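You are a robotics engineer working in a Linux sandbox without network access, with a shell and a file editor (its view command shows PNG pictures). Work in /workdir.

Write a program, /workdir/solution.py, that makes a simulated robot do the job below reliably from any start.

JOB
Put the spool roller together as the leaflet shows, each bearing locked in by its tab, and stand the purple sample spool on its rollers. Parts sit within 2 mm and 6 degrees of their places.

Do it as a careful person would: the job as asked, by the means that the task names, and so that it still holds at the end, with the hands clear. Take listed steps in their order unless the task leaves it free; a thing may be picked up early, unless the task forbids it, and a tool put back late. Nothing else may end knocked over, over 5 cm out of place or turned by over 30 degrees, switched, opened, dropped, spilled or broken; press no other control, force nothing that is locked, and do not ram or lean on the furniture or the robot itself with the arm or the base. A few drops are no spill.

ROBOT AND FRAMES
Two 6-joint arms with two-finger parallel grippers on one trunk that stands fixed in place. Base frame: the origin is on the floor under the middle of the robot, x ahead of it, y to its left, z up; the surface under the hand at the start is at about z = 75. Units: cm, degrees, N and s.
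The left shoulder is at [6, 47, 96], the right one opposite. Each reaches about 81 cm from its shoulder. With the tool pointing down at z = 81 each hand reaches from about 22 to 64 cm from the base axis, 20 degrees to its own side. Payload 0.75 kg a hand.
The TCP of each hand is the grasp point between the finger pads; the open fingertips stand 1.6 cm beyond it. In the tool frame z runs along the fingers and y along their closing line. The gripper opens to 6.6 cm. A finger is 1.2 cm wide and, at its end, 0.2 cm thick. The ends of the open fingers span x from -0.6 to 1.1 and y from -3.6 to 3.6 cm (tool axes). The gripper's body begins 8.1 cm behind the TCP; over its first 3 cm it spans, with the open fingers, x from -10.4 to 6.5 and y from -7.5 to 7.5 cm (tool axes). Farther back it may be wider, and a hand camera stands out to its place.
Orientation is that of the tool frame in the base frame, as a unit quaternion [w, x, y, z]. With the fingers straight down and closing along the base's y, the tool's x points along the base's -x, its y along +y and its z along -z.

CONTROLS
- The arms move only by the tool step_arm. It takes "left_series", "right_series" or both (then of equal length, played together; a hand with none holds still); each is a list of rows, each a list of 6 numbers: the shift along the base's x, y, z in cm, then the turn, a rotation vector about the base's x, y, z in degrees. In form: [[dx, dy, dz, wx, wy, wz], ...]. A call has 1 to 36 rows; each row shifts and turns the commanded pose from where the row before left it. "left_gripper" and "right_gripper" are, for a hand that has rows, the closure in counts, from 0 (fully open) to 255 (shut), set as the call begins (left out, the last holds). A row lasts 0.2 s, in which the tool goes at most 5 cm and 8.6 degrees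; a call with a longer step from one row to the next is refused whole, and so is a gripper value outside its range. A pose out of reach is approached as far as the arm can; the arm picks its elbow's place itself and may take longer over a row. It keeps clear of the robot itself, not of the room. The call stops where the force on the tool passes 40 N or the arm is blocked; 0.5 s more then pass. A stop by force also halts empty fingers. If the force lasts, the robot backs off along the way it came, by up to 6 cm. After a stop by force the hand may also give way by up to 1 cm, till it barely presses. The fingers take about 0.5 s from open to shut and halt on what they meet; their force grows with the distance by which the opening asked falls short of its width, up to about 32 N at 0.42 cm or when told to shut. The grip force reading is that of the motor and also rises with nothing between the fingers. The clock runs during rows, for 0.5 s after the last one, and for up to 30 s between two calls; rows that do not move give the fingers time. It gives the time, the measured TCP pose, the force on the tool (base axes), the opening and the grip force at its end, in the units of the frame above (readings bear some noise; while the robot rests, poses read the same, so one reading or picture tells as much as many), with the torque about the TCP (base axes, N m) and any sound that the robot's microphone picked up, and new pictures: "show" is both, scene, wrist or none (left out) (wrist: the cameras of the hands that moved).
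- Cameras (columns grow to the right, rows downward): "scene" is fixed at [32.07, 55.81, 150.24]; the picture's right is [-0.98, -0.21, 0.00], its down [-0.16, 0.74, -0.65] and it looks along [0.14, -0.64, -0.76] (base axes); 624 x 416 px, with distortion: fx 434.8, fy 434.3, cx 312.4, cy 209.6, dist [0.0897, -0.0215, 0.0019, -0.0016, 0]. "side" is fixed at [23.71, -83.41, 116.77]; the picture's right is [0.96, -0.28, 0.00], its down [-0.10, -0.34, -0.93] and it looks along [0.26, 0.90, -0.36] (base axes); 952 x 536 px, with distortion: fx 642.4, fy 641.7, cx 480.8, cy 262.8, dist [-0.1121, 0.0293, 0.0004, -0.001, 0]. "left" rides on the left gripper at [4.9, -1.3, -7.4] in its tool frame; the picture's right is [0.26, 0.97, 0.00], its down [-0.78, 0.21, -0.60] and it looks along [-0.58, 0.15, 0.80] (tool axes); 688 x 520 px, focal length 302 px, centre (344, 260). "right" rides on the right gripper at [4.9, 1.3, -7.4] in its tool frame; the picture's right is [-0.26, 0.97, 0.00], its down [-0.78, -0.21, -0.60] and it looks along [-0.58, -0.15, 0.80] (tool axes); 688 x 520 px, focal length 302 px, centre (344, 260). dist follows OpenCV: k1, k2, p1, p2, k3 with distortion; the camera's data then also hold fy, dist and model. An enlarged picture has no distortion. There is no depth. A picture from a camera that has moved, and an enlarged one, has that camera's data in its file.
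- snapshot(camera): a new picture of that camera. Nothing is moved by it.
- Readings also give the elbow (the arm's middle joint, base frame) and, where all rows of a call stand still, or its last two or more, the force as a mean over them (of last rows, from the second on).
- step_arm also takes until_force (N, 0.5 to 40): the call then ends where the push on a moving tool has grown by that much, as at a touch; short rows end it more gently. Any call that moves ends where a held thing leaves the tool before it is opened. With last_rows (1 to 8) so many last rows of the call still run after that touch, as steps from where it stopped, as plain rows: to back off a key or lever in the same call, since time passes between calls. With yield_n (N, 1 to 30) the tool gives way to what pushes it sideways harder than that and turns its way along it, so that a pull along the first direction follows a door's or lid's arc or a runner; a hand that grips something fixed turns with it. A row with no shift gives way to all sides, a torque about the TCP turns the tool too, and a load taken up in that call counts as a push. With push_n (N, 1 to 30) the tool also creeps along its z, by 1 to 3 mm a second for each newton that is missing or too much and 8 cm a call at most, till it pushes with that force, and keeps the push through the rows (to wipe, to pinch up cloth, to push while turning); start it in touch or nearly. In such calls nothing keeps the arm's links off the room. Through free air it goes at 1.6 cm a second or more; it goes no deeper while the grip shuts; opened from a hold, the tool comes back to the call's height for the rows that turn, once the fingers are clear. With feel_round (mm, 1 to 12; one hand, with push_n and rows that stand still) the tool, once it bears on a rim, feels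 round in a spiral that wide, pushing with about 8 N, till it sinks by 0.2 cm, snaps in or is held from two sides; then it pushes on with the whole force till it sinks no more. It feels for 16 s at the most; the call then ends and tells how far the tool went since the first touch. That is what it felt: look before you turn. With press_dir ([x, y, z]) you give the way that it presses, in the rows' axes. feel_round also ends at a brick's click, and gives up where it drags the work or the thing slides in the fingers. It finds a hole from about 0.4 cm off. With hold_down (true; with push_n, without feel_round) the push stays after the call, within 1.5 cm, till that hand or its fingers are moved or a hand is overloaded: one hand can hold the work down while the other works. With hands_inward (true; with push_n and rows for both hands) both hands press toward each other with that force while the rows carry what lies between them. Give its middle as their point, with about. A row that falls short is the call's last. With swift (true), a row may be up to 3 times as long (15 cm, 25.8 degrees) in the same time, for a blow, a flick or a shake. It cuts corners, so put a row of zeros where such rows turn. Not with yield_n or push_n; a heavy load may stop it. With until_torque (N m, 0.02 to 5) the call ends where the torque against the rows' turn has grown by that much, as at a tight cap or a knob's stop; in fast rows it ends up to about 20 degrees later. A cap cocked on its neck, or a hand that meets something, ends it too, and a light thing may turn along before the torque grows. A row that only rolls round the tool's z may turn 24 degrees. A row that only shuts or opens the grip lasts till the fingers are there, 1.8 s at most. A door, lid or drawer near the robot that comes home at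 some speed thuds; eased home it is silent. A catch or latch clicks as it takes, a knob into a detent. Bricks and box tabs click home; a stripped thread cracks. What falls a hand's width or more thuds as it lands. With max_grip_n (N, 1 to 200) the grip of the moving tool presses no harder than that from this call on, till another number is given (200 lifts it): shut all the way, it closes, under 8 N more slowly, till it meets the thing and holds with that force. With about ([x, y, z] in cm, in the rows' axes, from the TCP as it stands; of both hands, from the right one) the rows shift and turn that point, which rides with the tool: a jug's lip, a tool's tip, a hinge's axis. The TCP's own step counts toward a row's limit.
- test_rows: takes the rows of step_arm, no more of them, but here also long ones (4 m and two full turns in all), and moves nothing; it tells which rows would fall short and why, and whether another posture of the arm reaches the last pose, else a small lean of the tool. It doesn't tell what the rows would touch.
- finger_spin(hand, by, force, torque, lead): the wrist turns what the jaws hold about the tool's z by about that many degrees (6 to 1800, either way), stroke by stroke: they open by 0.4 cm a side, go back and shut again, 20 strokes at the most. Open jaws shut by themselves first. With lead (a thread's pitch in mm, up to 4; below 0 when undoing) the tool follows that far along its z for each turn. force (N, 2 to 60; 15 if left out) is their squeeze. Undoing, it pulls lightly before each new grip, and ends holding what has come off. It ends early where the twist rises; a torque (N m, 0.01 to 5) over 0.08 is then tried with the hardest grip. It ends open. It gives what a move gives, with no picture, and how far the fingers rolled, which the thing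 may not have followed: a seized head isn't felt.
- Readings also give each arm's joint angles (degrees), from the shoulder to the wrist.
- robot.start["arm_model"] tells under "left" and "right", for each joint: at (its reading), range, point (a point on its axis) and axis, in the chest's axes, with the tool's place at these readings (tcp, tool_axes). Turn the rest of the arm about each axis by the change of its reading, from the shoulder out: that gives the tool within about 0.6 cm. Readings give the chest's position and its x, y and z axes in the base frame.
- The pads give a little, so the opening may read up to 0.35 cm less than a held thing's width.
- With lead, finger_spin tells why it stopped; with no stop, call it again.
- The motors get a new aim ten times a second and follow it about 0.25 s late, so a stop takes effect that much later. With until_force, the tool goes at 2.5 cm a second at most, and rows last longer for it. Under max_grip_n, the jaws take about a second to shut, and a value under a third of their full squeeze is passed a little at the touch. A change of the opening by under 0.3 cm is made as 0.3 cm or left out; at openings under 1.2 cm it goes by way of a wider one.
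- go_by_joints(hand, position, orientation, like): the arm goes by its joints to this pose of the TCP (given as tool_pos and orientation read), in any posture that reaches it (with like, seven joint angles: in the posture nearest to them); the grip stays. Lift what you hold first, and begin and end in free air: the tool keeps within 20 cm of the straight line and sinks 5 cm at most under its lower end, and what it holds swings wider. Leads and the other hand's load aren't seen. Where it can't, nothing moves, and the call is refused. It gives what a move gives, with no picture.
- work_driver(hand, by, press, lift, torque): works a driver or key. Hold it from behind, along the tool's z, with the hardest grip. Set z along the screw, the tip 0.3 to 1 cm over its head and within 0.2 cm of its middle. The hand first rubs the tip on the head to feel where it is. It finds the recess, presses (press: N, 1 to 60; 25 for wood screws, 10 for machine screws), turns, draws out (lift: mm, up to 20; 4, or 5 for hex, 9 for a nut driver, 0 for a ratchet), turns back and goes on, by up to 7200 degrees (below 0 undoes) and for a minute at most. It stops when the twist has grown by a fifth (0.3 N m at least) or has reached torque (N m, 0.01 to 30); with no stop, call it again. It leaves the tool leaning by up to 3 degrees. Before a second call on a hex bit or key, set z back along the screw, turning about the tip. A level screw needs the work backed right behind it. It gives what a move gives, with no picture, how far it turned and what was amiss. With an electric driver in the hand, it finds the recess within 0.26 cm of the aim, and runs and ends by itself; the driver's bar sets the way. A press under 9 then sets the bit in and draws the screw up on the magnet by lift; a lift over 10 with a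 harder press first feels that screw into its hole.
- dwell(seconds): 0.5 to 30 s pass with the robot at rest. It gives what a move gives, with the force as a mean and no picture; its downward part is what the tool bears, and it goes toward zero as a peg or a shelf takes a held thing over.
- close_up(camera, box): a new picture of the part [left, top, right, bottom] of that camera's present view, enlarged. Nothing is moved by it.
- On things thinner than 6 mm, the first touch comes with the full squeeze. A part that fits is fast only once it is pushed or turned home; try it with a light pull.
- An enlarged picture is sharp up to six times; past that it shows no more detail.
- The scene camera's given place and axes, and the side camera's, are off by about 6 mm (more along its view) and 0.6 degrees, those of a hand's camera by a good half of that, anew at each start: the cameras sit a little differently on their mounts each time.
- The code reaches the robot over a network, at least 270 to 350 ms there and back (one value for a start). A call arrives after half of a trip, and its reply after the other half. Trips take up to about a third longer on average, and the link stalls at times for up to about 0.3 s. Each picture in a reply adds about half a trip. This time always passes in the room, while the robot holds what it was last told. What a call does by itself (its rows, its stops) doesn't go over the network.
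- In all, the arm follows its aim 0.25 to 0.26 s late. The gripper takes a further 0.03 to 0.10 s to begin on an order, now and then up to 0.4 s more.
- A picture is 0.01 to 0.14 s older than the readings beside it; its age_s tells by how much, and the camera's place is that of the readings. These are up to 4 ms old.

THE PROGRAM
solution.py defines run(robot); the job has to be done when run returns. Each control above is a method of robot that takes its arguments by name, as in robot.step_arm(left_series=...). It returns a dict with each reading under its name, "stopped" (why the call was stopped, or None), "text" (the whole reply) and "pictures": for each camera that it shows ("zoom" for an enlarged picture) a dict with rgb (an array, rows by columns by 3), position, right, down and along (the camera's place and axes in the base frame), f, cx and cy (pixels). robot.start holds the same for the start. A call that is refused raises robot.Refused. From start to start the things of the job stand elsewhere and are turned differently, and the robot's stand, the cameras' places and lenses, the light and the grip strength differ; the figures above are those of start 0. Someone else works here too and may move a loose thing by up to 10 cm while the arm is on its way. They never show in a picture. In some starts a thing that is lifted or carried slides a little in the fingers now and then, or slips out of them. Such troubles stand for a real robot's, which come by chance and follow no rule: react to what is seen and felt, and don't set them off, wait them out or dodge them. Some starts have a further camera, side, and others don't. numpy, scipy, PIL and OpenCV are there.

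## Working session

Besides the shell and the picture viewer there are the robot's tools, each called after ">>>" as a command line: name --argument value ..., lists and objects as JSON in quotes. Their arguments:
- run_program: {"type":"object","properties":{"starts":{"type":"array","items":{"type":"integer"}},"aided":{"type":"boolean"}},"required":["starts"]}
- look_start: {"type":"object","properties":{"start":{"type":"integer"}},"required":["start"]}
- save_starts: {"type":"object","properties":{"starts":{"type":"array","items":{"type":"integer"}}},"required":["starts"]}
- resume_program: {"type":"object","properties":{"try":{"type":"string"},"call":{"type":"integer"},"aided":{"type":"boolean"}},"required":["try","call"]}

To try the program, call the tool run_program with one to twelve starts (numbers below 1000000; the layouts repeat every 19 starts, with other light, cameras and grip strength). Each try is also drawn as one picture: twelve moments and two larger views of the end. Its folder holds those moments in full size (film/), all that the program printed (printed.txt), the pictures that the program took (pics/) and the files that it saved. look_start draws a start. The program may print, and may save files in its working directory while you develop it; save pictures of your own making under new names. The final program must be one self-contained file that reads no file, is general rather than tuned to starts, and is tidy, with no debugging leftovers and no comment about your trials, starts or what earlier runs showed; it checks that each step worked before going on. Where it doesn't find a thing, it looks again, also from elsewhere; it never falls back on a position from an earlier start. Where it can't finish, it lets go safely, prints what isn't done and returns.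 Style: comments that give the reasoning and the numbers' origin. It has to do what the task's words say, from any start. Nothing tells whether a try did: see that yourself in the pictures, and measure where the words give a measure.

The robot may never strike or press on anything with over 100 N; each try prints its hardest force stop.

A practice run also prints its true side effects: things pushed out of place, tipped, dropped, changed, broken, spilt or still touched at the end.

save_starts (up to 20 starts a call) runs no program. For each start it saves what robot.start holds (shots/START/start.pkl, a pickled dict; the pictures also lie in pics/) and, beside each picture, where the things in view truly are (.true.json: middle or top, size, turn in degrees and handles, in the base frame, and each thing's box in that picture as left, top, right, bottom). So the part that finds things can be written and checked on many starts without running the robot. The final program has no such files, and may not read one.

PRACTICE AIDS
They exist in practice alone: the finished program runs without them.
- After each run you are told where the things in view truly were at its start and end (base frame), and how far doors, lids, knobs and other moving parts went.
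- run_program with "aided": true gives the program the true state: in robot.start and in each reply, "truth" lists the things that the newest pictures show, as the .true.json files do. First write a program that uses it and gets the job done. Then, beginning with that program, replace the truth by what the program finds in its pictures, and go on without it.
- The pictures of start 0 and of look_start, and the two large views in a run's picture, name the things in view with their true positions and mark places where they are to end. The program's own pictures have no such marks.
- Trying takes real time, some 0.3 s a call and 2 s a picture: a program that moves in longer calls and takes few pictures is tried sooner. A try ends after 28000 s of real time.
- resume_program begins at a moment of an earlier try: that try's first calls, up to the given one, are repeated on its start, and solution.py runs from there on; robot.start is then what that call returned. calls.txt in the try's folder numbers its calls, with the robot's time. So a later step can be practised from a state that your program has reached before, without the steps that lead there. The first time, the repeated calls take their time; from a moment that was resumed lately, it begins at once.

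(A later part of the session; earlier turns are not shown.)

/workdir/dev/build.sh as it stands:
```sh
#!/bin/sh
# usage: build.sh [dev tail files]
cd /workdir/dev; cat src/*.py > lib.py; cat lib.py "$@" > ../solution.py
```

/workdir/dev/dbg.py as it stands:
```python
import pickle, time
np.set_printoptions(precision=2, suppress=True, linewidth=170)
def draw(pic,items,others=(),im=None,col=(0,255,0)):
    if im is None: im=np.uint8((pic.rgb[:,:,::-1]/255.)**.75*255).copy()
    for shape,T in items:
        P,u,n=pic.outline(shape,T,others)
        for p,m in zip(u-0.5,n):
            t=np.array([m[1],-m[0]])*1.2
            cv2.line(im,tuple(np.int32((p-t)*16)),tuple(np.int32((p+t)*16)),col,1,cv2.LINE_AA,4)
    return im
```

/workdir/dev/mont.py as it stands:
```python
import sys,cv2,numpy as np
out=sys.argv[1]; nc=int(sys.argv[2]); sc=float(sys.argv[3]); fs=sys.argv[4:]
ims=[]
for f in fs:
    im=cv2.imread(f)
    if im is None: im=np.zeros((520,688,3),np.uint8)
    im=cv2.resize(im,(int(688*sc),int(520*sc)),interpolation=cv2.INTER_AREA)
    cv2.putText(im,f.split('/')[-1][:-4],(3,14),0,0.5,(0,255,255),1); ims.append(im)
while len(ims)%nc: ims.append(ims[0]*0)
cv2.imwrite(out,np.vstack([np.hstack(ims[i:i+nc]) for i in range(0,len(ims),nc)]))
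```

>>> run_program --starts '[9]' --aided true

```text
start 9: the program ran to its end; ended at 146 s after 77 calls; force stops 0; side effects: none; picture: runs/007_start9/film.png
truly, at the start (base frame, cm): roller base middle [35.3, -0.3, 75.7], turned -85.0 degrees; side frame middle [32.7, 12.9, 77.9], turned 88.0 degrees; roller middle [39.1, 21.0, 76.7], turned -92.0 degrees; small bearing middle [27.8, 18.4, 76.5], turned -92.0 degrees; locking tab middle [27.5, 23.2, 77.2], turned -92.0 degrees; small bearing middle [32.8, 18.2, 76.5], turned -92.0 degrees; locking tab middle [33.0, 23.0, 77.2], turned -92.0 degrees; side frame middle [32.0, -15.2, 77.9], turned -91.0 degrees; roller middle [38.1, -23.7, 76.7], turned -91.0 degrees; small bearing middle [26.9, -20.4, 76.5], turned -91.0 degrees; locking tab middle [26.3, -25.2, 77.2], turned -91.0 degrees; small bearing middle [31.9, -20.5, 76.5], turned -91.0 degrees; locking tab middle [31.8, -25.3, 77.2], turned -91.0 degrees; filament guide middle [33.3, 33.2, 77.7], turned -92.0 degrees; sample spool middle [31.7, -36.3, 82.0], turned -91.0 degrees; spool tray middle [31.8, -27.5, 75.6], turned -91.0 degrees
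truly, at the end (base frame, cm): roller base middle [35.3, -0.3, 75.7], turned -85.0 degrees; side frame middle [32.7, 12.9, 77.9], turned 88.0 degrees; roller middle [39.1, 21.0, 76.7], turned -92.0 degrees; small bearing middle [27.8, 18.4, 76.5], turned -92.0 degrees; locking tab middle [27.5, 23.2, 77.2], turned -92.0 degrees; small bearing middle [32.8, 18.2, 76.5], turned -92.0 degrees; locking tab middle [33.0, 23.0, 77.2], turned -92.0 degrees; side frame middle [32.0, -15.2, 77.9], turned -91.0 degrees; roller middle [38.1, -23.7, 76.7], turned -91.0 degrees; small bearing middle [26.9, -20.4, 76.5], turned -91.0 degrees; locking tab middle [26.3, -25.2, 77.2], turned -91.0 degrees; small bearing middle [31.9, -20.5, 76.5], turned -91.0 degrees; locking tab middle [31.8, -25.3, 77.2], turned -91.0 degrees; filament guide middle [33.3, 33.2, 77.7], turned -92.0 degrees; sample spool middle [31.7, -36.3, 82.0], turned -91.0 degrees; red lead middle [33.3, -52.0, 75.2]
/workdir/runs/007_start9 2 True
0.9 None [ 0.03  0.14  0.3  -0.05 -0.19  0.03]
2.0 None [ 0.01  0.19  0.41 -0.01 -0.28  0.01]
left 0 0 share 0.9 pred err [-0.15  0.41 -0.6   0.01  2.29  4.43] mis 0.0 cpu 0.11
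left -50 0 share 0.9 pred err [-0.2  -0.15 -0.02  0.1  -0.56 -0.05] mis 0.2 cpu 0.11
left -100 0 share 0.93 pred err [-0.03 -0.17  0.08 -0.02  0.03  0.04] mis 0.1 cpu 0.11
left -75 0 share 0.89 pred err [ 0.09  0.02  0.05 -0.16 -0.41  0.13] mis 0.3 cpu 0.08
left -30 0 share 0.92 pred err [-0.03 -0.14  0.08 -0.66  0.23 -0.51] mis 1.0 cpu 0.11
left 20 0 share 0.96 pred err [-0.   -0.01  0.02 -0.07  0.18  0.02] mis 0.4 cpu 0.08
left 70 0 share 0.92 pred err [-0.   -0.01  0.    0.21  0.08  0.04] mis 0.4 cpu 0.09
left 120 0 share 0.94 pred err [-0.01 -0.01 -0.04  0.11 -0.11  0.  ] mis 0.8 cpu 0.09
left -140 0 share 0.95 pred err [ 0.01 -0.    0.01 -0.06 -0.11 -0.02] mis 0.3 cpu 0.1
[0.39 0.42 0.79 0.23 1.09 0.59 0.47 0.84 0.31] [-0.05 -0.46  0.11 -1.83 -1.44 -2.79 -0.    0.   -0.01  0.21  0.2   0.    0.25  0.1  -0.34  0.34 -0.15  0.09] [33.57 12.55 75.4 ] [32.7, 12.9, 77.9]
right 0 0 share 0.95 pred err [-0.08  0.12  0.04 -0.4  -1.02  3.94] mis 0.0 cpu 0.11
right -50 0 share 0.94 pred err [ 0.13 -0.16 -0.01 -0.06  0.72 -0.08] mis 0.3 cpu 0.12
right -100 0 share 0.93 pred err [-0.15 -0.05  0.06  0.33 -0.08 -0.07] mis 0.3 cpu 0.11
right -75 0 share 0.95 pred err [-0.03  0.02 -0.04  0.3   0.08  0.08] mis 0.6 cpu 0.09
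right -30 0 share 0.95 pred err [-0.07 -0.09 -0.04  0.13  0.04  0.05] mis 0.5 cpu 0.11
right 20 0 share 0.96 pred err [-0.01  0.02  0.05  0.02  0.24 -0.02] mis 0.8 cpu 0.09
right 70 0 share 0.92 pred err [ 0.02 -0.   -0.01 -0.06  0.06 -0.01] mis 0.2 cpu 0.09
right 120 0 share 0.93 pred err [-0.02 -0.01  0.   -0.02 -0.22 -0.02] mis 0.5 cpu 0.09
right -140 0 share 0.94 pred err [ 0.02  0.01  0.   -0.07 -0.16 -0.02] mis 0.5 cpu 0.11
[0.39 0.42 0.79 0.23 1.09 0.59 0.47 0.84 0.31 0.52 0.52 0.37 0.98 0.59 0.87 0.59 0.52 0.47] [ 0.03 -0.15  0.08  0.97  0.03  3.17  0.   -0.   -0.   -0.07  0.03  0.   -0.17  0.13  0.01  0.41  0.24  0.09] [ 31.72 -14.25  75.4 ] [32.0, -15.2, 77.9]
t 145.4 cpu 3.227534478
```

```bash
cd /workdir/dev; cat > quiet.py <<'EOF'
_log=open('log.txt','a',buffering=1)
_print=print
def print(*a): _print(*a,file=_log)
EOF
./build.sh dbg.py quiet.py e5.py
```

```text
(no output)
```

>>> run_program --starts '[19,20,21,22,23,25,26,27,29,30,31,32]' --aided true

```text
start 19: the program ran to its end; ended at 150 s after 77 calls; force stops 0; side effects: none; picture: runs/008_start19/film.png
truly, at the start (base frame, cm): roller base middle [52.6, -4.0, 75.7], turned -78.0 degrees; side frame middle [47.2, 10.9, 77.9], turned 91.0 degrees; roller middle [53.2, 19.4, 76.7], turned -89.0 degrees; small bearing middle [42.0, 16.1, 76.5], turned -89.0 degrees; locking tab middle [41.4, 20.9, 77.2], turned -89.0 degrees; small bearing middle [47.0, 16.3, 76.5], turned -89.0 degrees; locking tab middle [46.9, 21.1, 77.2], turned -89.0 degrees; side frame middle [46.5, -18.5, 77.9], turned -93.0 degrees; roller middle [53.3, -31.1, 76.7], turned -123.0 degrees; small bearing middle [42.8, -22.0, 76.5], turned -51.0 degrees; locking tab middle [42.3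, -33.4, 75.9], turned 32.0 degrees; small bearing middle [46.3, -23.8, 76.5], turned -93.0 degrees; locking tab middle [46.4, -33.1, 75.9], turned -10.0 degrees; filament guide middle [46.7, 31.3, 77.7], turned -89.0 degrees; sample spool middle [45.5, -39.6, 82.0], turned -93.0 degrees; spool tray middle [45.9, -30.8, 75.6], turned -93.0 degrees
truly, at the end (base frame, cm): roller base middle [52.6, -4.0, 75.7], turned -78.0 degrees; side frame middle [47.2, 10.9, 77.9], turned 91.0 degrees; roller middle [53.2, 19.4, 76.7], turned -89.0 degrees; small bearing middle [42.0, 16.1, 76.5], turned -89.0 degrees; locking tab middle [41.4, 20.9, 77.2], turned -89.0 degrees; small bearing middle [47.0, 16.3, 76.5], turned -89.0 degrees; locking tab middle [46.9, 21.1, 77.2], turned -89.0 degrees; side frame middle [46.5, -18.5, 77.9], turned -93.0 degrees; roller middle [53.3, -31.1, 76.7], turned -123.0 degrees; small bearing middle [42.8, -22.0, 76.5], turned -51.0 degrees; locking tab middle [42.3, -33.4, 75.9], turned 32.0 degrees; small bearing middle [46.3, -23.8, 76.5], turned -93.0 degrees; locking tab middle [46.4, -33.1, 75.9], turned -10.0 degrees; filament guide middle [46.7, 31.3, 77.7], turned -89.0 degrees; sample spool middle [45.5, -39.6, 82.0], turned -93.0 degrees; spool tray middle [45.9, -30.8, 75.6], turned -93.0 degrees

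start 20: the program ran to its end; ended at 148 s after 77 calls; force stops 0; side effects: none; picture: runs/008_start20/film.png
truly, at the start (base frame, cm): roller base middle [55.2, 6.9, 75.7], turned 79.0 degrees; side frame middle [45.3, 22.1, 77.9], turned 88.0 degrees; roller middle [51.8, 30.2, 76.7], turned -92.0 degrees; small bearing middle [40.5, 27.6, 76.5], turned -92.0 degrees; locking tab middle [40.2, 32.4, 77.2], turned -92.0 degrees; small bearing middle [45.5, 27.4, 76.5], turned -92.0 degrees; locking tab middle [45.7, 32.2, 77.2], turned -92.0 degrees; side frame middle [46.4, -9.5, 77.9], turned -86.0 degrees; roller middle [53.1, -17.5, 76.7], turned -86.0 degrees; small bearing middle [41.7, -15.2, 76.5], turned -86.0 degrees; locking tab middle [41.6, -20.0, 77.2], turned -86.0 degrees; small bearing middle [45.7, -16.8, 76.5], turned 98.0 degrees; locking tab middle [48.8, -24.0, 75.9], turned -21.0 degrees; filament guide middle [46.0, 42.4, 77.7], turned -92.0 degrees; sample spool middle [47.9, -30.6, 82.0], turned -86.0 degrees; spool tray middle [47.2, -21.9, 75.6], turned -86.0 degrees
truly, at the end (base frame, cm): roller base middle [55.2, 6.9, 75.7], turned 79.0 degrees; side frame middle [45.3, 22.1, 77.9], turned 88.0 degrees; roller middle [51.8, 30.2, 76.7], turned -92.0 degrees; small bearing middle [40.5, 27.6, 76.5], turned -92.0 degrees; locking tab middle [40.2, 32.4, 77.2], turned -92.0 degrees; small bearing middle [45.5, 27.4, 76.5], turned -92.0 degrees; locking tab middle [45.7, 32.2, 77.2], turned -92.0 degrees; side frame middle [46.4, -9.5, 77.9], turned -86.0 degrees; roller middle [53.1, -17.5, 76.7], turned -86.0 degrees; small bearing middle [41.7, -15.2, 76.5], turned -86.0 degrees; locking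 tab middle [41.6, -20.0, 77.2], turned -86.0 degrees; small bearing middle [45.7, -16.8, 76.5], turned 98.0 degrees; locking tab middle [48.8, -24.0, 75.9], turned -21.0 degrees; filament guide middle [46.0, 42.4, 77.7], turned -92.0 degrees; sample spool middle [47.9, -30.6, 82.0], turned -86.0 degrees; roller tray middle [45.7, 34.4, 75.6], turned -92.0 degrees

start 21: the program ran to its end; ended at 144 s after 75 calls; force stops 0; side effects: none; picture: runs/008_start21/film.png
truly, at the start (base frame, cm): roller base middle [62.9, -7.7, 75.7], turned -74.0 degrees; side frame middle [49.7, 8.3, 77.9], turned 90.0 degrees; roller middle [55.9, 16.6, 76.7], turned -90.0 degrees; small bearing middle [44.7, 13.7, 76.5], turned -90.0 degrees; locking tab middle [44.2, 18.5, 77.2], turned -90.0 degrees; small bearing middle [49.7, 13.6, 76.5], turned -90.0 degrees; locking tab middle [49.7, 18.4, 77.2], turned -90.0 degrees; side frame middle [52.9, -23.8, 77.9], turned -93.0 degrees; roller middle [58.7, -32.4, 76.7], turned -93.0 degrees; small bearing middle [47.7, -28.9, 76.5], turned -93.0 degrees; locking tab middle [47.0, -33.7, 77.2], turned -93.0 degrees; small bearing middle [54.2, -30.9, 76.5], turned 57.0 degrees; locking tab middle [50.7, -39.4, 75.9], turned -27.0 degrees; filament guide middle [49.7, 28.6, 77.7], turned -90.0 degrees; sample spool middle [52.1, -44.9, 82.0], turned -93.0 degrees; roller tray middle [49.7, 20.6, 75.6], turned -90.0 degrees
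truly, at the end (base frame, cm): roller base middle [62.9, -7.7, 75.7], turned -74.0 degrees; side frame middle [49.7, 8.3, 77.9], turned 90.0 degrees; roller middle [55.9, 16.6, 76.7], turned -90.0 degrees; small bearing middle [44.7, 13.7, 76.5], turned -90.0 degrees; locking tab middle [44.2, 18.5, 77.2], turned -90.0 degrees; small bearing middle [49.7, 13.6, 76.5], turned -90.0 degrees; locking tab middle [49.7, 18.4, 77.2], turned -90.0 degrees; side frame middle [52.9, -23.8, 77.9], turned -93.0 degrees; roller middle [58.7, -32.4, 76.7], turned -93.0 degrees; small bearing middle [47.7, -28.9, 76.5], turned -93.0 degrees; locking tab middle [47.0, -33.7, 77.2], turned -93.0 degrees; small bearing middle [54.2, -30.9, 76.5], turned 57.0 degrees; locking tab middle [50.7, -39.4, 75.9], turned -27.0 degrees; filament guide middle [49.7, 28.6, 77.7], turned -90.0 degrees; sample spool middle [52.1, -44.9, 82.0], turned -93.0 degrees; spool tray middle [52.4, -36.1, 75.6], turned -93.0 degrees

start 22: the program ran to its end; ended at 146 s after 77 calls; force stops 0; side effects: none; picture: runs/008_start22/film.png
truly, at the start (base frame, cm): roller base middle [36.0, -3.9, 75.7], turned -88.0 degrees; side frame middle [32.6, 10.0, 77.9], turned 94.0 degrees; roller middle [38.1, 18.7, 76.7], turned -86.0 degrees; small bearing middle [27.2, 14.9, 76.5], turned -86.0 degrees; locking tab middle [26.3, 19.7, 77.2], turned -86.0 degrees; small bearing middle [32.2, 15.3, 76.5], turned -86.0 degrees; locking tab middle [31.8, 20.1, 77.2], turned -86.0 degrees; side frame middle [31.8, -19.2, 77.9], turned -90.0 degrees; roller middle [38.3, -26.5, 76.7], turned -177.0 degrees; small bearing middle [26.8, -24.5, 76.5], turned -90.0 degrees; locking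 tab middle [26.3, -29.3, 77.2], turned -90.0 degrees; small bearing middle [31.0, -22.9, 76.5], turned 93.0 degrees; locking tab middle [35.0, -34.5, 75.9], turned -26.0 degrees; filament guide middle [31.1, 30.2, 77.7], turned -86.0 degrees; sample spool middle [31.9, -40.3, 82.0], turned -90.0 degrees; spool tray middle [31.8, -31.5, 75.6], turned -90.0 degrees
truly, at the end (base frame, cm): roller base middle [36.0, -3.9, 75.7], turned -88.0 degrees; side frame middle [32.6, 10.0, 77.9], turned 94.0 degrees; roller middle [38.1, 18.7, 76.7], turned -86.0 degrees; small bearing middle [27.2, 14.9, 76.5], turned -86.0 degrees; locking tab middle [26.3, 19.7, 77.2], turned -86.0 degrees; small bearing middle [32.2, 15.3, 76.5], turned -86.0 degrees; locking tab middle [31.8, 20.1, 77.2], turned -86.0 degrees; side frame middle [31.8, -19.2, 77.9], turned -90.0 degrees; roller middle [38.3, -26.5, 76.7], turned -177.0 degrees; small bearing middle [26.8, -24.5, 76.5], turned -90.0 degrees; locking tab middle [26.3, -29.3, 77.2], turned -90.0 degrees; small bearing middle [31.0, -22.9, 76.5], turned 93.0 degrees; locking tab middle [35.0, -34.5, 75.9], turned -26.0 degrees; filament guide middle [31.1, 30.2, 77.7], turned -86.0 degrees; sample spool middle [31.9, -40.3, 82.0], turned -90.0 degrees; spool tray middle [31.8, -31.5, 75.6], turned -90.0 degrees

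start 23: the program ran to its end; ended at 151 s after 77 calls; force stops 0; side effects: none; picture: runs/008_start23/film.png
truly, at the start (base frame, cm): roller base middle [45.2, -7.2, 75.7], turned 81.0 degrees; side frame middle [45.9, 6.6, 77.9], turned 93.0 degrees; roller middle [51.7, 15.3, 76.7], turned -87.0 degrees; small bearing middle [40.7, 11.7, 76.5], turned -87.0 degrees; locking tab middle [39.9, 16.5, 77.2], turned -87.0 degrees; small bearing middle [45.7, 12.0, 76.5], turned -87.0 degrees; locking tab middle [45.4, 16.8, 77.2], turned -87.0 degrees; side frame middle [48.1, -25.0, 77.9], turned -93.0 degrees; roller middle [55.9, -32.1, 76.7], turned -83.0 degrees; small bearing middle [42.8, -30.1, 76.5], turned -93.0 degrees; locking tab middle [41.5, -38.6, 75.9], turned -63.0 degrees; small bearing middle [49.7, -33.0, 76.5], turned -144.0 degrees; locking tab middle [46.3, -39.2, 75.9], turned 132.0 degrees; filament guide middle [44.9, 27.0, 77.7], turned -87.0 degrees; sample spool middle [47.0, -46.1, 82.0], turned -93.0 degrees; roller tray middle [45.3, 19.0, 75.6], turned -87.0 degrees
truly, at the end (base frame, cm): roller base middle [45.2, -7.2, 75.7], turned 81.0 degrees; side frame middle [45.9, 6.6, 77.9], turned 93.0 degrees; roller middle [51.7, 15.3, 76.7], turned -87.0 degrees; small bearing middle [40.7, 11.7, 76.5], turned -87.0 degrees; locking tab middle [39.9, 16.5, 77.2], turned -87.0 degrees; small bearing middle [45.7, 12.0, 76.5], turned -87.0 degrees; locking tab middle [45.4, 16.8, 77.2], turned -87.0 degrees; side frame middle [48.1, -25.0, 77.9], turned -93.0 degrees; roller middle [55.9, -32.1, 76.7], turned -83.0 degrees; small bearing middle [42.8, -30.1, 76.5], turned -93.0 degrees; locking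 tab middle [41.5, -38.6, 75.9], turned -63.0 degrees; small bearing middle [49.7, -33.0, 76.5], turned -144.0 degrees; locking tab middle [46.3, -39.2, 75.9], turned 132.0 degrees; filament guide middle [44.9, 27.0, 77.7], turned -87.0 degrees; sample spool middle [47.0, -46.1, 82.0], turned -93.0 degrees; spool tray middle [47.4, -37.3, 75.6], turned -93.0 degrees

start 25: the program ran to its end; ended at 143 s after 77 calls; force stops 0; side effects: none; picture: runs/008_start25/film.png
truly, at the start (base frame, cm): roller base middle [52.9, -3.5, 75.7], turned 178.0 degrees; side frame middle [46.8, 10.2, 77.9], turned 89.0 degrees; roller middle [53.1, 18.5, 76.7], turned -91.0 degrees; small bearing middle [41.9, 15.7, 76.5], turned -91.0 degrees; locking tab middle [41.5, 20.5, 77.2], turned -91.0 degrees; small bearing middle [46.9, 15.6, 76.5], turned -91.0 degrees; locking tab middle [47.0, 20.4, 77.2], turned -91.0 degrees; side frame middle [46.8, -19.2, 77.9], turned -90.0 degrees; roller middle [53.0, -27.5, 76.7], turned -90.0 degrees; small bearing middle [40.9, -22.7, 76.5], turned 144.0 degrees; locking tab middle [41.3, -29.3, 77.2], turned -90.0 degrees; small bearing middle [46.8, -24.5, 76.5], turned -90.0 degrees; locking tab middle [44.3, -32.5, 75.9], turned -76.0 degrees; filament guide middle [47.1, 30.6, 77.7], turned -91.0 degrees; sample spool middle [46.9, -40.3, 82.0], turned -90.0 degrees; roller tray middle [47.0, 22.6, 75.6], turned -91.0 degrees
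truly, at the end (base frame, cm): roller base middle [52.9, -3.5, 75.7], turned 178.0 degrees; side frame middle [46.8, 10.2, 77.9], turned 89.0 degrees; roller middle [53.1, 18.5, 76.7], turned -91.0 degrees; small bearing middle [41.9, 15.7, 76.5], turned -91.0 degrees; locking tab middle [41.5, 20.5, 77.2], turned -91.0 degrees; small bearing middle [46.9, 15.6, 76.5], turned -91.0 degrees; locking tab middle [47.0, 20.4, 77.2], turned -91.0 degrees; side frame middle [46.8, -19.2, 77.9], turned -90.0 degrees; roller middle [53.0, -27.5, 76.7], turned -90.0 degrees; small bearing middle [40.9, -22.7, 76.5], turned 144.0 degrees; locking tab middle [41.3, -29.3, 77.2], turned -90.0 degrees; small bearing middle [46.8, -24.5, 76.5], turned -90.0 degrees; locking tab middle [44.3, -32.5, 75.9], turned -76.0 degrees; filament guide middle [47.1, 30.6, 77.7], turned -91.0 degrees; sample spool middle [46.9, -40.3, 82.0], turned -90.0 degrees; spool tray middle [46.8, -31.5, 75.6], turned -90.0 degrees

start 26: the program ran to its end; ended at 139 s after 75 calls; force stops 0; side effects: none; picture: runs/008_start26/film.png
truly, at the start (base frame, cm): roller base middle [50.1, -4.6, 75.7], turned 72.0 degrees; side frame middle [51.7, 10.5, 77.9], turned 95.0 degrees; roller middle [57.1, 19.3, 76.7], turned -85.0 degrees; small bearing middle [46.2, 15.4, 76.5], turned -85.0 degrees; locking tab middle [45.3, 20.1, 77.2], turned -85.0 degrees; small bearing middle [51.2, 15.8, 76.5], turned -85.0 degrees; locking tab middle [50.8, 20.6, 77.2], turned -85.0 degrees; side frame middle [51.8, -19.2, 77.9], turned -90.0 degrees; roller middle [58.0, -27.5, 76.7], turned -90.0 degrees; small bearing middle [46.8, -26.6, 76.5], turned 52.0 degrees; locking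 tab middle [46.3, -29.3, 77.2], turned -90.0 degrees; small bearing middle [53.6, -24.6, 76.5], turned 1.0 degrees; locking tab middle [53.7, -30.4, 76.3], turned 121.0 degrees; filament guide middle [49.9, 30.8, 77.7], turned -85.0 degrees; sample spool middle [51.9, -40.3, 82.0], turned -90.0 degrees; roller tray middle [50.6, 22.8, 75.6], turned -85.0 degrees
truly, at the end (base frame, cm): roller base middle [50.1, -4.6, 75.7], turned 72.0 degrees; side frame middle [51.7, 10.5, 77.9], turned 95.0 degrees; roller middle [57.1, 19.3, 76.7], turned -85.0 degrees; small bearing middle [46.2, 15.4, 76.5], turned -85.0 degrees; locking tab middle [45.3, 20.1, 77.2], turned -85.0 degrees; small bearing middle [51.2, 15.8, 76.5], turned -85.0 degrees; locking tab middle [50.8, 20.6, 77.2], turned -85.0 degrees; side frame middle [51.8, -19.2, 77.9], turned -90.0 degrees; roller middle [58.0, -27.5, 76.7], turned -90.0 degrees; small bearing middle [46.8, -26.6, 76.5], turned 52.0 degrees; locking tab middle [46.3, -29.3, 77.2], turned -90.0 degrees; small bearing middle [53.6, -24.6, 76.5], turned 1.0 degrees; locking tab middle [53.7, -30.4, 76.3], turned 121.0 degrees; filament guide middle [49.9, 30.8, 77.7], turned -85.0 degrees; sample spool middle [51.9, -40.3, 82.0], turned -90.0 degrees; spool tray middle [51.8, -31.5, 75.6], turned -90.0 degrees

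start 27: the program ran to its end; ended at 150 s after 77 calls; force stops 0; side effects: none; picture: runs/008_start27/film.png
truly, at the start (base frame, cm): roller base middle [43.4, -0.5, 75.7], turned -92.0 degrees; side frame middle [34.6, 12.4, 77.9], turned 91.0 degrees; roller middle [40.7, 20.9, 76.7], turned -89.0 degrees; small bearing middle [29.5, 17.7, 76.5], turned -89.0 degrees; locking tab middle [28.9, 22.4, 77.2], turned -89.0 degrees; small bearing middle [34.5, 17.8, 76.5], turned -89.0 degrees; locking tab middle [34.4, 22.6, 77.2], turned -89.0 degrees; side frame middle [36.8, -14.2, 77.9], turned -90.0 degrees; roller middle [43.0, -22.5, 76.7], turned -90.0 degrees; small bearing middle [31.8, -19.5, 76.5], turned -90.0 degrees; locking tab middle [31.3, -24.3, 77.2], turned -90.0 degrees; small bearing middle [39.3, -20.9, 76.5], turned 76.0 degrees; locking tab middle [33.9, -29.0, 75.9], turned 159.0 degrees; filament guide middle [34.2, 32.7, 77.7], turned -89.0 degrees; sample spool middle [36.9, -35.3, 82.0], turned -90.0 degrees; spool tray middle [36.8, -26.5, 75.6], turned -90.0 degrees
truly, at the end (base frame, cm): roller base middle [43.4, -0.5, 75.7], turned -92.0 degrees; side frame middle [34.6, 12.4, 77.9], turned 91.0 degrees; roller middle [40.7, 20.9, 76.7], turned -89.0 degrees; small bearing middle [29.5, 17.7, 76.5], turned -89.0 degrees; locking tab middle [28.9, 22.4, 77.2], turned -89.0 degrees; small bearing middle [34.5, 17.8, 76.5], turned -89.0 degrees; locking tab middle [34.4, 22.6, 77.2], turned -89.0 degrees; side frame middle [36.8, -14.2, 77.9], turned -90.0 degrees; roller middle [43.0, -22.5, 76.7], turned -90.0 degrees; small bearing middle [31.8, -19.5, 76.5], turned -90.0 degrees; locking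 tab middle [31.3, -24.3, 77.2], turned -90.0 degrees; small bearing middle [39.3, -20.9, 76.5], turned 76.0 degrees; locking tab middle [33.9, -29.0, 75.9], turned 159.0 degrees; filament guide middle [34.2, 32.7, 77.7], turned -89.0 degrees; sample spool middle [36.9, -35.3, 82.0], turned -90.0 degrees; red lead middle [38.3, -52.0, 75.2]

start 29: the program ran to its end; ended at 144 s after 75 calls; force stops 0; side effects: none; picture: runs/008_start29/film.png
truly, at the start (base frame, cm): roller base middle [52.9, -7.8, 75.7], turned 165.0 degrees; side frame middle [48.6, 7.3, 77.9], turned 90.0 degrees; roller middle [54.7, 15.7, 76.7], turned -90.0 degrees; small bearing middle [43.5, 12.6, 76.5], turned -90.0 degrees; locking tab middle [43.0, 17.4, 77.2], turned -90.0 degrees; small bearing middle [48.5, 12.6, 76.5], turned -90.0 degrees; locking tab middle [48.5, 17.4, 77.2], turned -90.0 degrees; side frame middle [46.8, -24.2, 77.9], turned -90.0 degrees; roller middle [53.0, -32.5, 76.7], turned -90.0 degrees; small bearing middle [41.8, -29.5, 76.5], turned -90.0 degrees; locking tab middle [41.3, -34.3, 77.2], turned -90.0 degrees; small bearing middle [46.8, -29.5, 76.5], turned -90.0 degrees; locking tab middle [46.8, -34.3, 77.2], turned -90.0 degrees; filament guide middle [48.5, 27.6, 77.7], turned -90.0 degrees; sample spool middle [46.7, -46.3, 82.0], turned -86.0 degrees; roller tray middle [48.5, 19.6, 75.6], turned -90.0 degrees
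truly, at the end (base frame, cm): roller base middle [52.9, -7.8, 75.7], turned 165.0 degrees; side frame middle [48.6, 7.3, 77.9], turned 90.0 degrees; roller middle [54.7, 15.7, 76.7], turned -90.0 degrees; small bearing middle [43.5, 12.6, 76.5], turned -90.0 degrees; locking tab middle [43.0, 17.4, 77.2], turned -90.0 degrees; small bearing middle [48.5, 12.6, 76.5], turned -90.0 degrees; locking tab middle [48.5, 17.4, 77.2], turned -90.0 degrees; side frame middle [46.8, -24.2, 77.9], turned -90.0 degrees; roller middle [53.0, -32.5, 76.7], turned -90.0 degrees; small bearing middle [41.8, -29.5, 76.5], turned -90.0 degrees; locking tab middle [41.3, -34.3, 77.2], turned -90.0 degrees; small bearing middle [46.8, -29.5, 76.5], turned -90.0 degrees; locking tab middle [46.8, -34.3, 77.2], turned -90.0 degrees; filament guide middle [48.5, 27.6, 77.7], turned -90.0 degrees; sample spool middle [46.7, -46.3, 82.0], turned -86.0 degrees; spool tray middle [46.8, -36.5, 75.6], turned -90.0 degrees

start 30: the program ran to its end; ended at 142 s after 77 calls; force stops 0; side effects: none; picture: runs/008_start30/film.png
truly, at the start (base frame, cm): roller base middle [55.5, 5.1, 75.7], turned -163.0 degrees; side frame middle [45.4, 19.0, 77.9], turned 90.0 degrees; roller middle [51.7, 27.3, 76.7], turned -90.0 degrees; small bearing middle [40.4, 24.4, 76.5], turned -90.0 degrees; locking tab middle [40.0, 29.2, 77.2], turned -90.0 degrees; small bearing middle [45.4, 24.4, 76.5], turned -90.0 degrees; locking tab middle [45.5, 29.2, 77.2], turned -90.0 degrees; side frame middle [46.8, -9.2, 77.9], turned -90.0 degrees; roller middle [53.0, -17.5, 76.7], turned -90.0 degrees; small bearing middle [41.8, -14.5, 76.5], turned -90.0 degrees; locking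 tab middle [44.4, -23.6, 75.9], turned 140.0 degrees; small bearing middle [46.8, -14.5, 76.5], turned -90.0 degrees; locking tab middle [46.8, -19.3, 77.2], turned -90.0 degrees; filament guide middle [45.5, 39.4, 77.7], turned -90.0 degrees; sample spool middle [46.9, -30.3, 82.0], turned -90.0 degrees; roller tray middle [45.5, 31.4, 75.6], turned -90.0 degrees
truly, at the end (base frame, cm): roller base middle [55.5, 5.1, 75.7], turned -163.0 degrees; side frame middle [45.4, 19.0, 77.9], turned 90.0 degrees; roller middle [51.7, 27.3, 76.7], turned -90.0 degrees; small bearing middle [40.4, 24.4, 76.5], turned -90.0 degrees; locking tab middle [40.0, 29.2, 77.2], turned -90.0 degrees; small bearing middle [45.4, 24.4, 76.5], turned -90.0 degrees; locking tab middle [45.5, 29.2, 77.2], turned -90.0 degrees; side frame middle [46.8, -9.2, 77.9], turned -90.0 degrees; roller middle [53.0, -17.5, 76.7], turned -90.0 degrees; small bearing middle [41.8, -14.5, 76.5], turned -90.0 degrees; locking tab middle [44.4, -23.6, 75.9], turned 140.0 degrees; small bearing middle [46.8, -14.5, 76.5], turned -90.0 degrees; locking tab middle [46.8, -19.3, 77.2], turned -90.0 degrees; filament guide middle [45.5, 39.4, 77.7], turned -90.0 degrees; sample spool middle [46.9, -30.3, 82.0], turned -90.0 degrees; roller tray middle [45.5, 31.4, 75.6], turned -90.0 degrees

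start 31: the program ran to its end; ended at 156 s after 77 calls; force stops 0; side effects: none; picture: runs/008_start31/film.png
truly, at the start (base frame, cm): roller base middle [35.7, -11.0, 75.7], turned -100.0 degrees; side frame middle [30.8, 4.5, 77.9], turned 91.0 degrees; roller middle [36.8, 13.0, 76.7], turned -89.0 degrees; small bearing middle [25.7, 9.8, 76.5], turned -89.0 degrees; locking tab middle [25.1, 14.6, 77.2], turned -89.0 degrees; small bearing middle [30.7, 9.9, 76.5], turned -89.0 degrees; locking tab middle [30.6, 14.7, 77.2], turned -89.0 degrees; side frame middle [33.1, -25.0, 77.9], turned -93.0 degrees; roller middle [38.9, -33.6, 76.7], turned -93.0 degrees; small bearing middle [27.8, -30.1, 76.5], turned -93.0 degrees; locking tab middle [27.0, -39.7, 75.9], turned 107.0 degrees; small bearing middle [33.0, -37.1, 76.5], turned -137.0 degrees; locking tab middle [35.0, -40.9, 75.9], turned 115.0 degrees; filament guide middle [30.4, 24.9, 77.7], turned -89.0 degrees; sample spool middle [32.2, -46.2, 82.0], turned -93.0 degrees; spool tray middle [32.5, -37.4, 75.6], turned -93.0 degrees
truly, at the end (base frame, cm): roller base middle [35.7, -11.0, 75.7], turned -100.0 degrees; side frame middle [30.8, 4.5, 77.9], turned 91.0 degrees; roller middle [36.8, 13.0, 76.7], turned -89.0 degrees; small bearing middle [25.7, 9.8, 76.5], turned -89.0 degrees; locking tab middle [25.1, 14.6, 77.2], turned -89.0 degrees; small bearing middle [30.7, 9.9, 76.5], turned -89.0 degrees; locking tab middle [30.6, 14.7, 77.2], turned -89.0 degrees; side frame middle [33.1, -25.0, 77.9], turned -93.0 degrees; roller middle [38.9, -33.6, 76.7], turned -93.0 degrees; small bearing middle [27.8, -30.1, 76.5], turned -93.0 degrees; locking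 tab middle [27.0, -39.7, 75.9], turned 107.0 degrees; small bearing middle [33.0, -37.1, 76.5], turned -137.0 degrees; locking tab middle [35.0, -40.9, 75.9], turned 115.0 degrees; filament guide middle [30.4, 24.9, 77.7], turned -89.0 degrees; sample spool middle [32.2, -46.2, 82.0], turned -93.0 degrees; spool tray middle [32.5, -37.4, 75.6], turned -93.0 degrees

start 32: the program ran to its end; ended at 146 s after 77 calls; force stops 0; side effects: none; picture: runs/008_start32/film.png
truly, at the start (base frame, cm): roller base middle [51.1, 0.0, 75.7], turned -95.0 degrees; side frame middle [47.4, 14.3, 77.9], turned 89.0 degrees; roller middle [53.8, 22.5, 76.7], turned -91.0 degrees; small bearing middle [42.5, 19.7, 76.5], turned -91.0 degrees; locking tab middle [42.1, 24.5, 77.2], turned -91.0 degrees; small bearing middle [47.5, 19.6, 76.5], turned -91.0 degrees; locking tab middle [47.6, 24.4, 77.2], turned -91.0 degrees; side frame middle [47.5, -14.4, 77.9], turned -91.0 degrees; roller middle [51.6, -27.9, 76.7], turned 134.0 degrees; small bearing middle [42.4, -19.7, 76.5], turned -91.0 degrees; locking tab middle [41.9, -24.5, 77.2], turned -91.0 degrees; small bearing middle [48.6, -17.6, 76.5], turned -81.0 degrees; locking tab middle [44.6, -30.2, 75.9], turned -178.0 degrees; filament guide middle [47.8, 34.6, 77.7], turned -91.0 degrees; sample spool middle [47.1, -38.9, 82.0], turned 88.0 degrees; roller tray middle [47.6, 26.6, 75.6], turned -91.0 degrees
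truly, at the end (base frame, cm): roller base middle [51.1, 0.0, 75.7], turned -95.0 degrees; side frame middle [47.4, 14.3, 77.9], turned 89.0 degrees; roller middle [53.8, 22.5, 76.7], turned -91.0 degrees; small bearing middle [42.5, 19.7, 76.5], turned -91.0 degrees; locking tab middle [42.1, 24.5, 77.2], turned -91.0 degrees; small bearing middle [47.5, 19.6, 76.5], turned -91.0 degrees; locking tab middle [47.6, 24.4, 77.2], turned -91.0 degrees; side frame middle [47.5, -14.4, 77.9], turned -91.0 degrees; roller middle [51.6, -27.9, 76.7], turned 134.0 degrees; small bearing middle [42.4, -19.7, 76.5], turned -91.0 degrees; locking tab middle [41.9, -24.5, 77.2], turned -91.0 degrees; small bearing middle [48.6, -17.6, 76.5], turned -81.0 degrees; locking tab middle [44.6, -30.2, 75.9], turned -178.0 degrees; filament guide middle [47.8, 34.6, 77.7], turned -91.0 degrees; sample spool middle [47.1, -38.9, 82.0], turned 88.0 degrees; spool tray middle [47.3, -26.7, 75.6], turned -91.0 degrees
```

```bash
cd /workdir/runs; for d in 008*; do echo $d $(grep -c share $d/log.txt) $(grep -A0 '^\[' $d/log.txt | tail -2 | cut -c1-130| head -1); done; ls 008_start19 | tr '\n' ' '
```

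```text
008_start19 18 --
008_start20 18 --
008_start21 17 --
008_start22 18 --
008_start23 18 --
008_start25 18 --
008_start26 17 --
008_start27 18 --
008_start29 17 --
008_start30 18 --
008_start31 18 --
008_start32 18 --
calls.txt film film.png left_fing0.pkl left_fing0.png left_fing3.0.pkl left_fing3.0.png left_fing6.6.pkl left_fing6.6.png left_first.pkl left_first.png left_scan0.pkl left_scan0.png left_scan1.pkl left_scan1.png left_scan2.pkl left_scan2.png left_scan3.pkl left_scan3.png log.pkl log.txt pics printed.txt right_fing0.pkl right_fing0.png right_fing3.0.pkl right_fing3.0.png right_fing6.6.pkl right_fing6.6.png right_first.pkl right_first.png right_full.pkl right_full.png right_scan0.pkl right_scan0.png right_scan1.pkl right_scan1.png right_scan2.pkl right_scan2.png right_scan3.pkl right_scan3.png solution.py 
```

```bash
cd /workdir/runs; cat 008*/log.txt | grep share | awk '{print $5}' | sort -n | head -8 | tr '\n' ' '; echo; cat 008*/log.txt | grep share | sed 's/.*mis //' | sort -n | tail -5 | tr '\n' ';'; python3 ../dev/mont.py /tmp/m.png 6 0.33 $(for s in 19 21 23 26 30 32; do for n in left_first left_scan1 left_scan2 right_scan0 right_scan2 right_fing0; do echo 008_start$s/$n.png; done; done)
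```

```text
0.86 0.89 0.9 0.9 0.9 0.91 0.91 0.91 
1.0 cpu 0.12;1.1 cpu 0.1;1.1 cpu 0.1;1.2 cpu 0.08;1.7 cpu 0.09;
```

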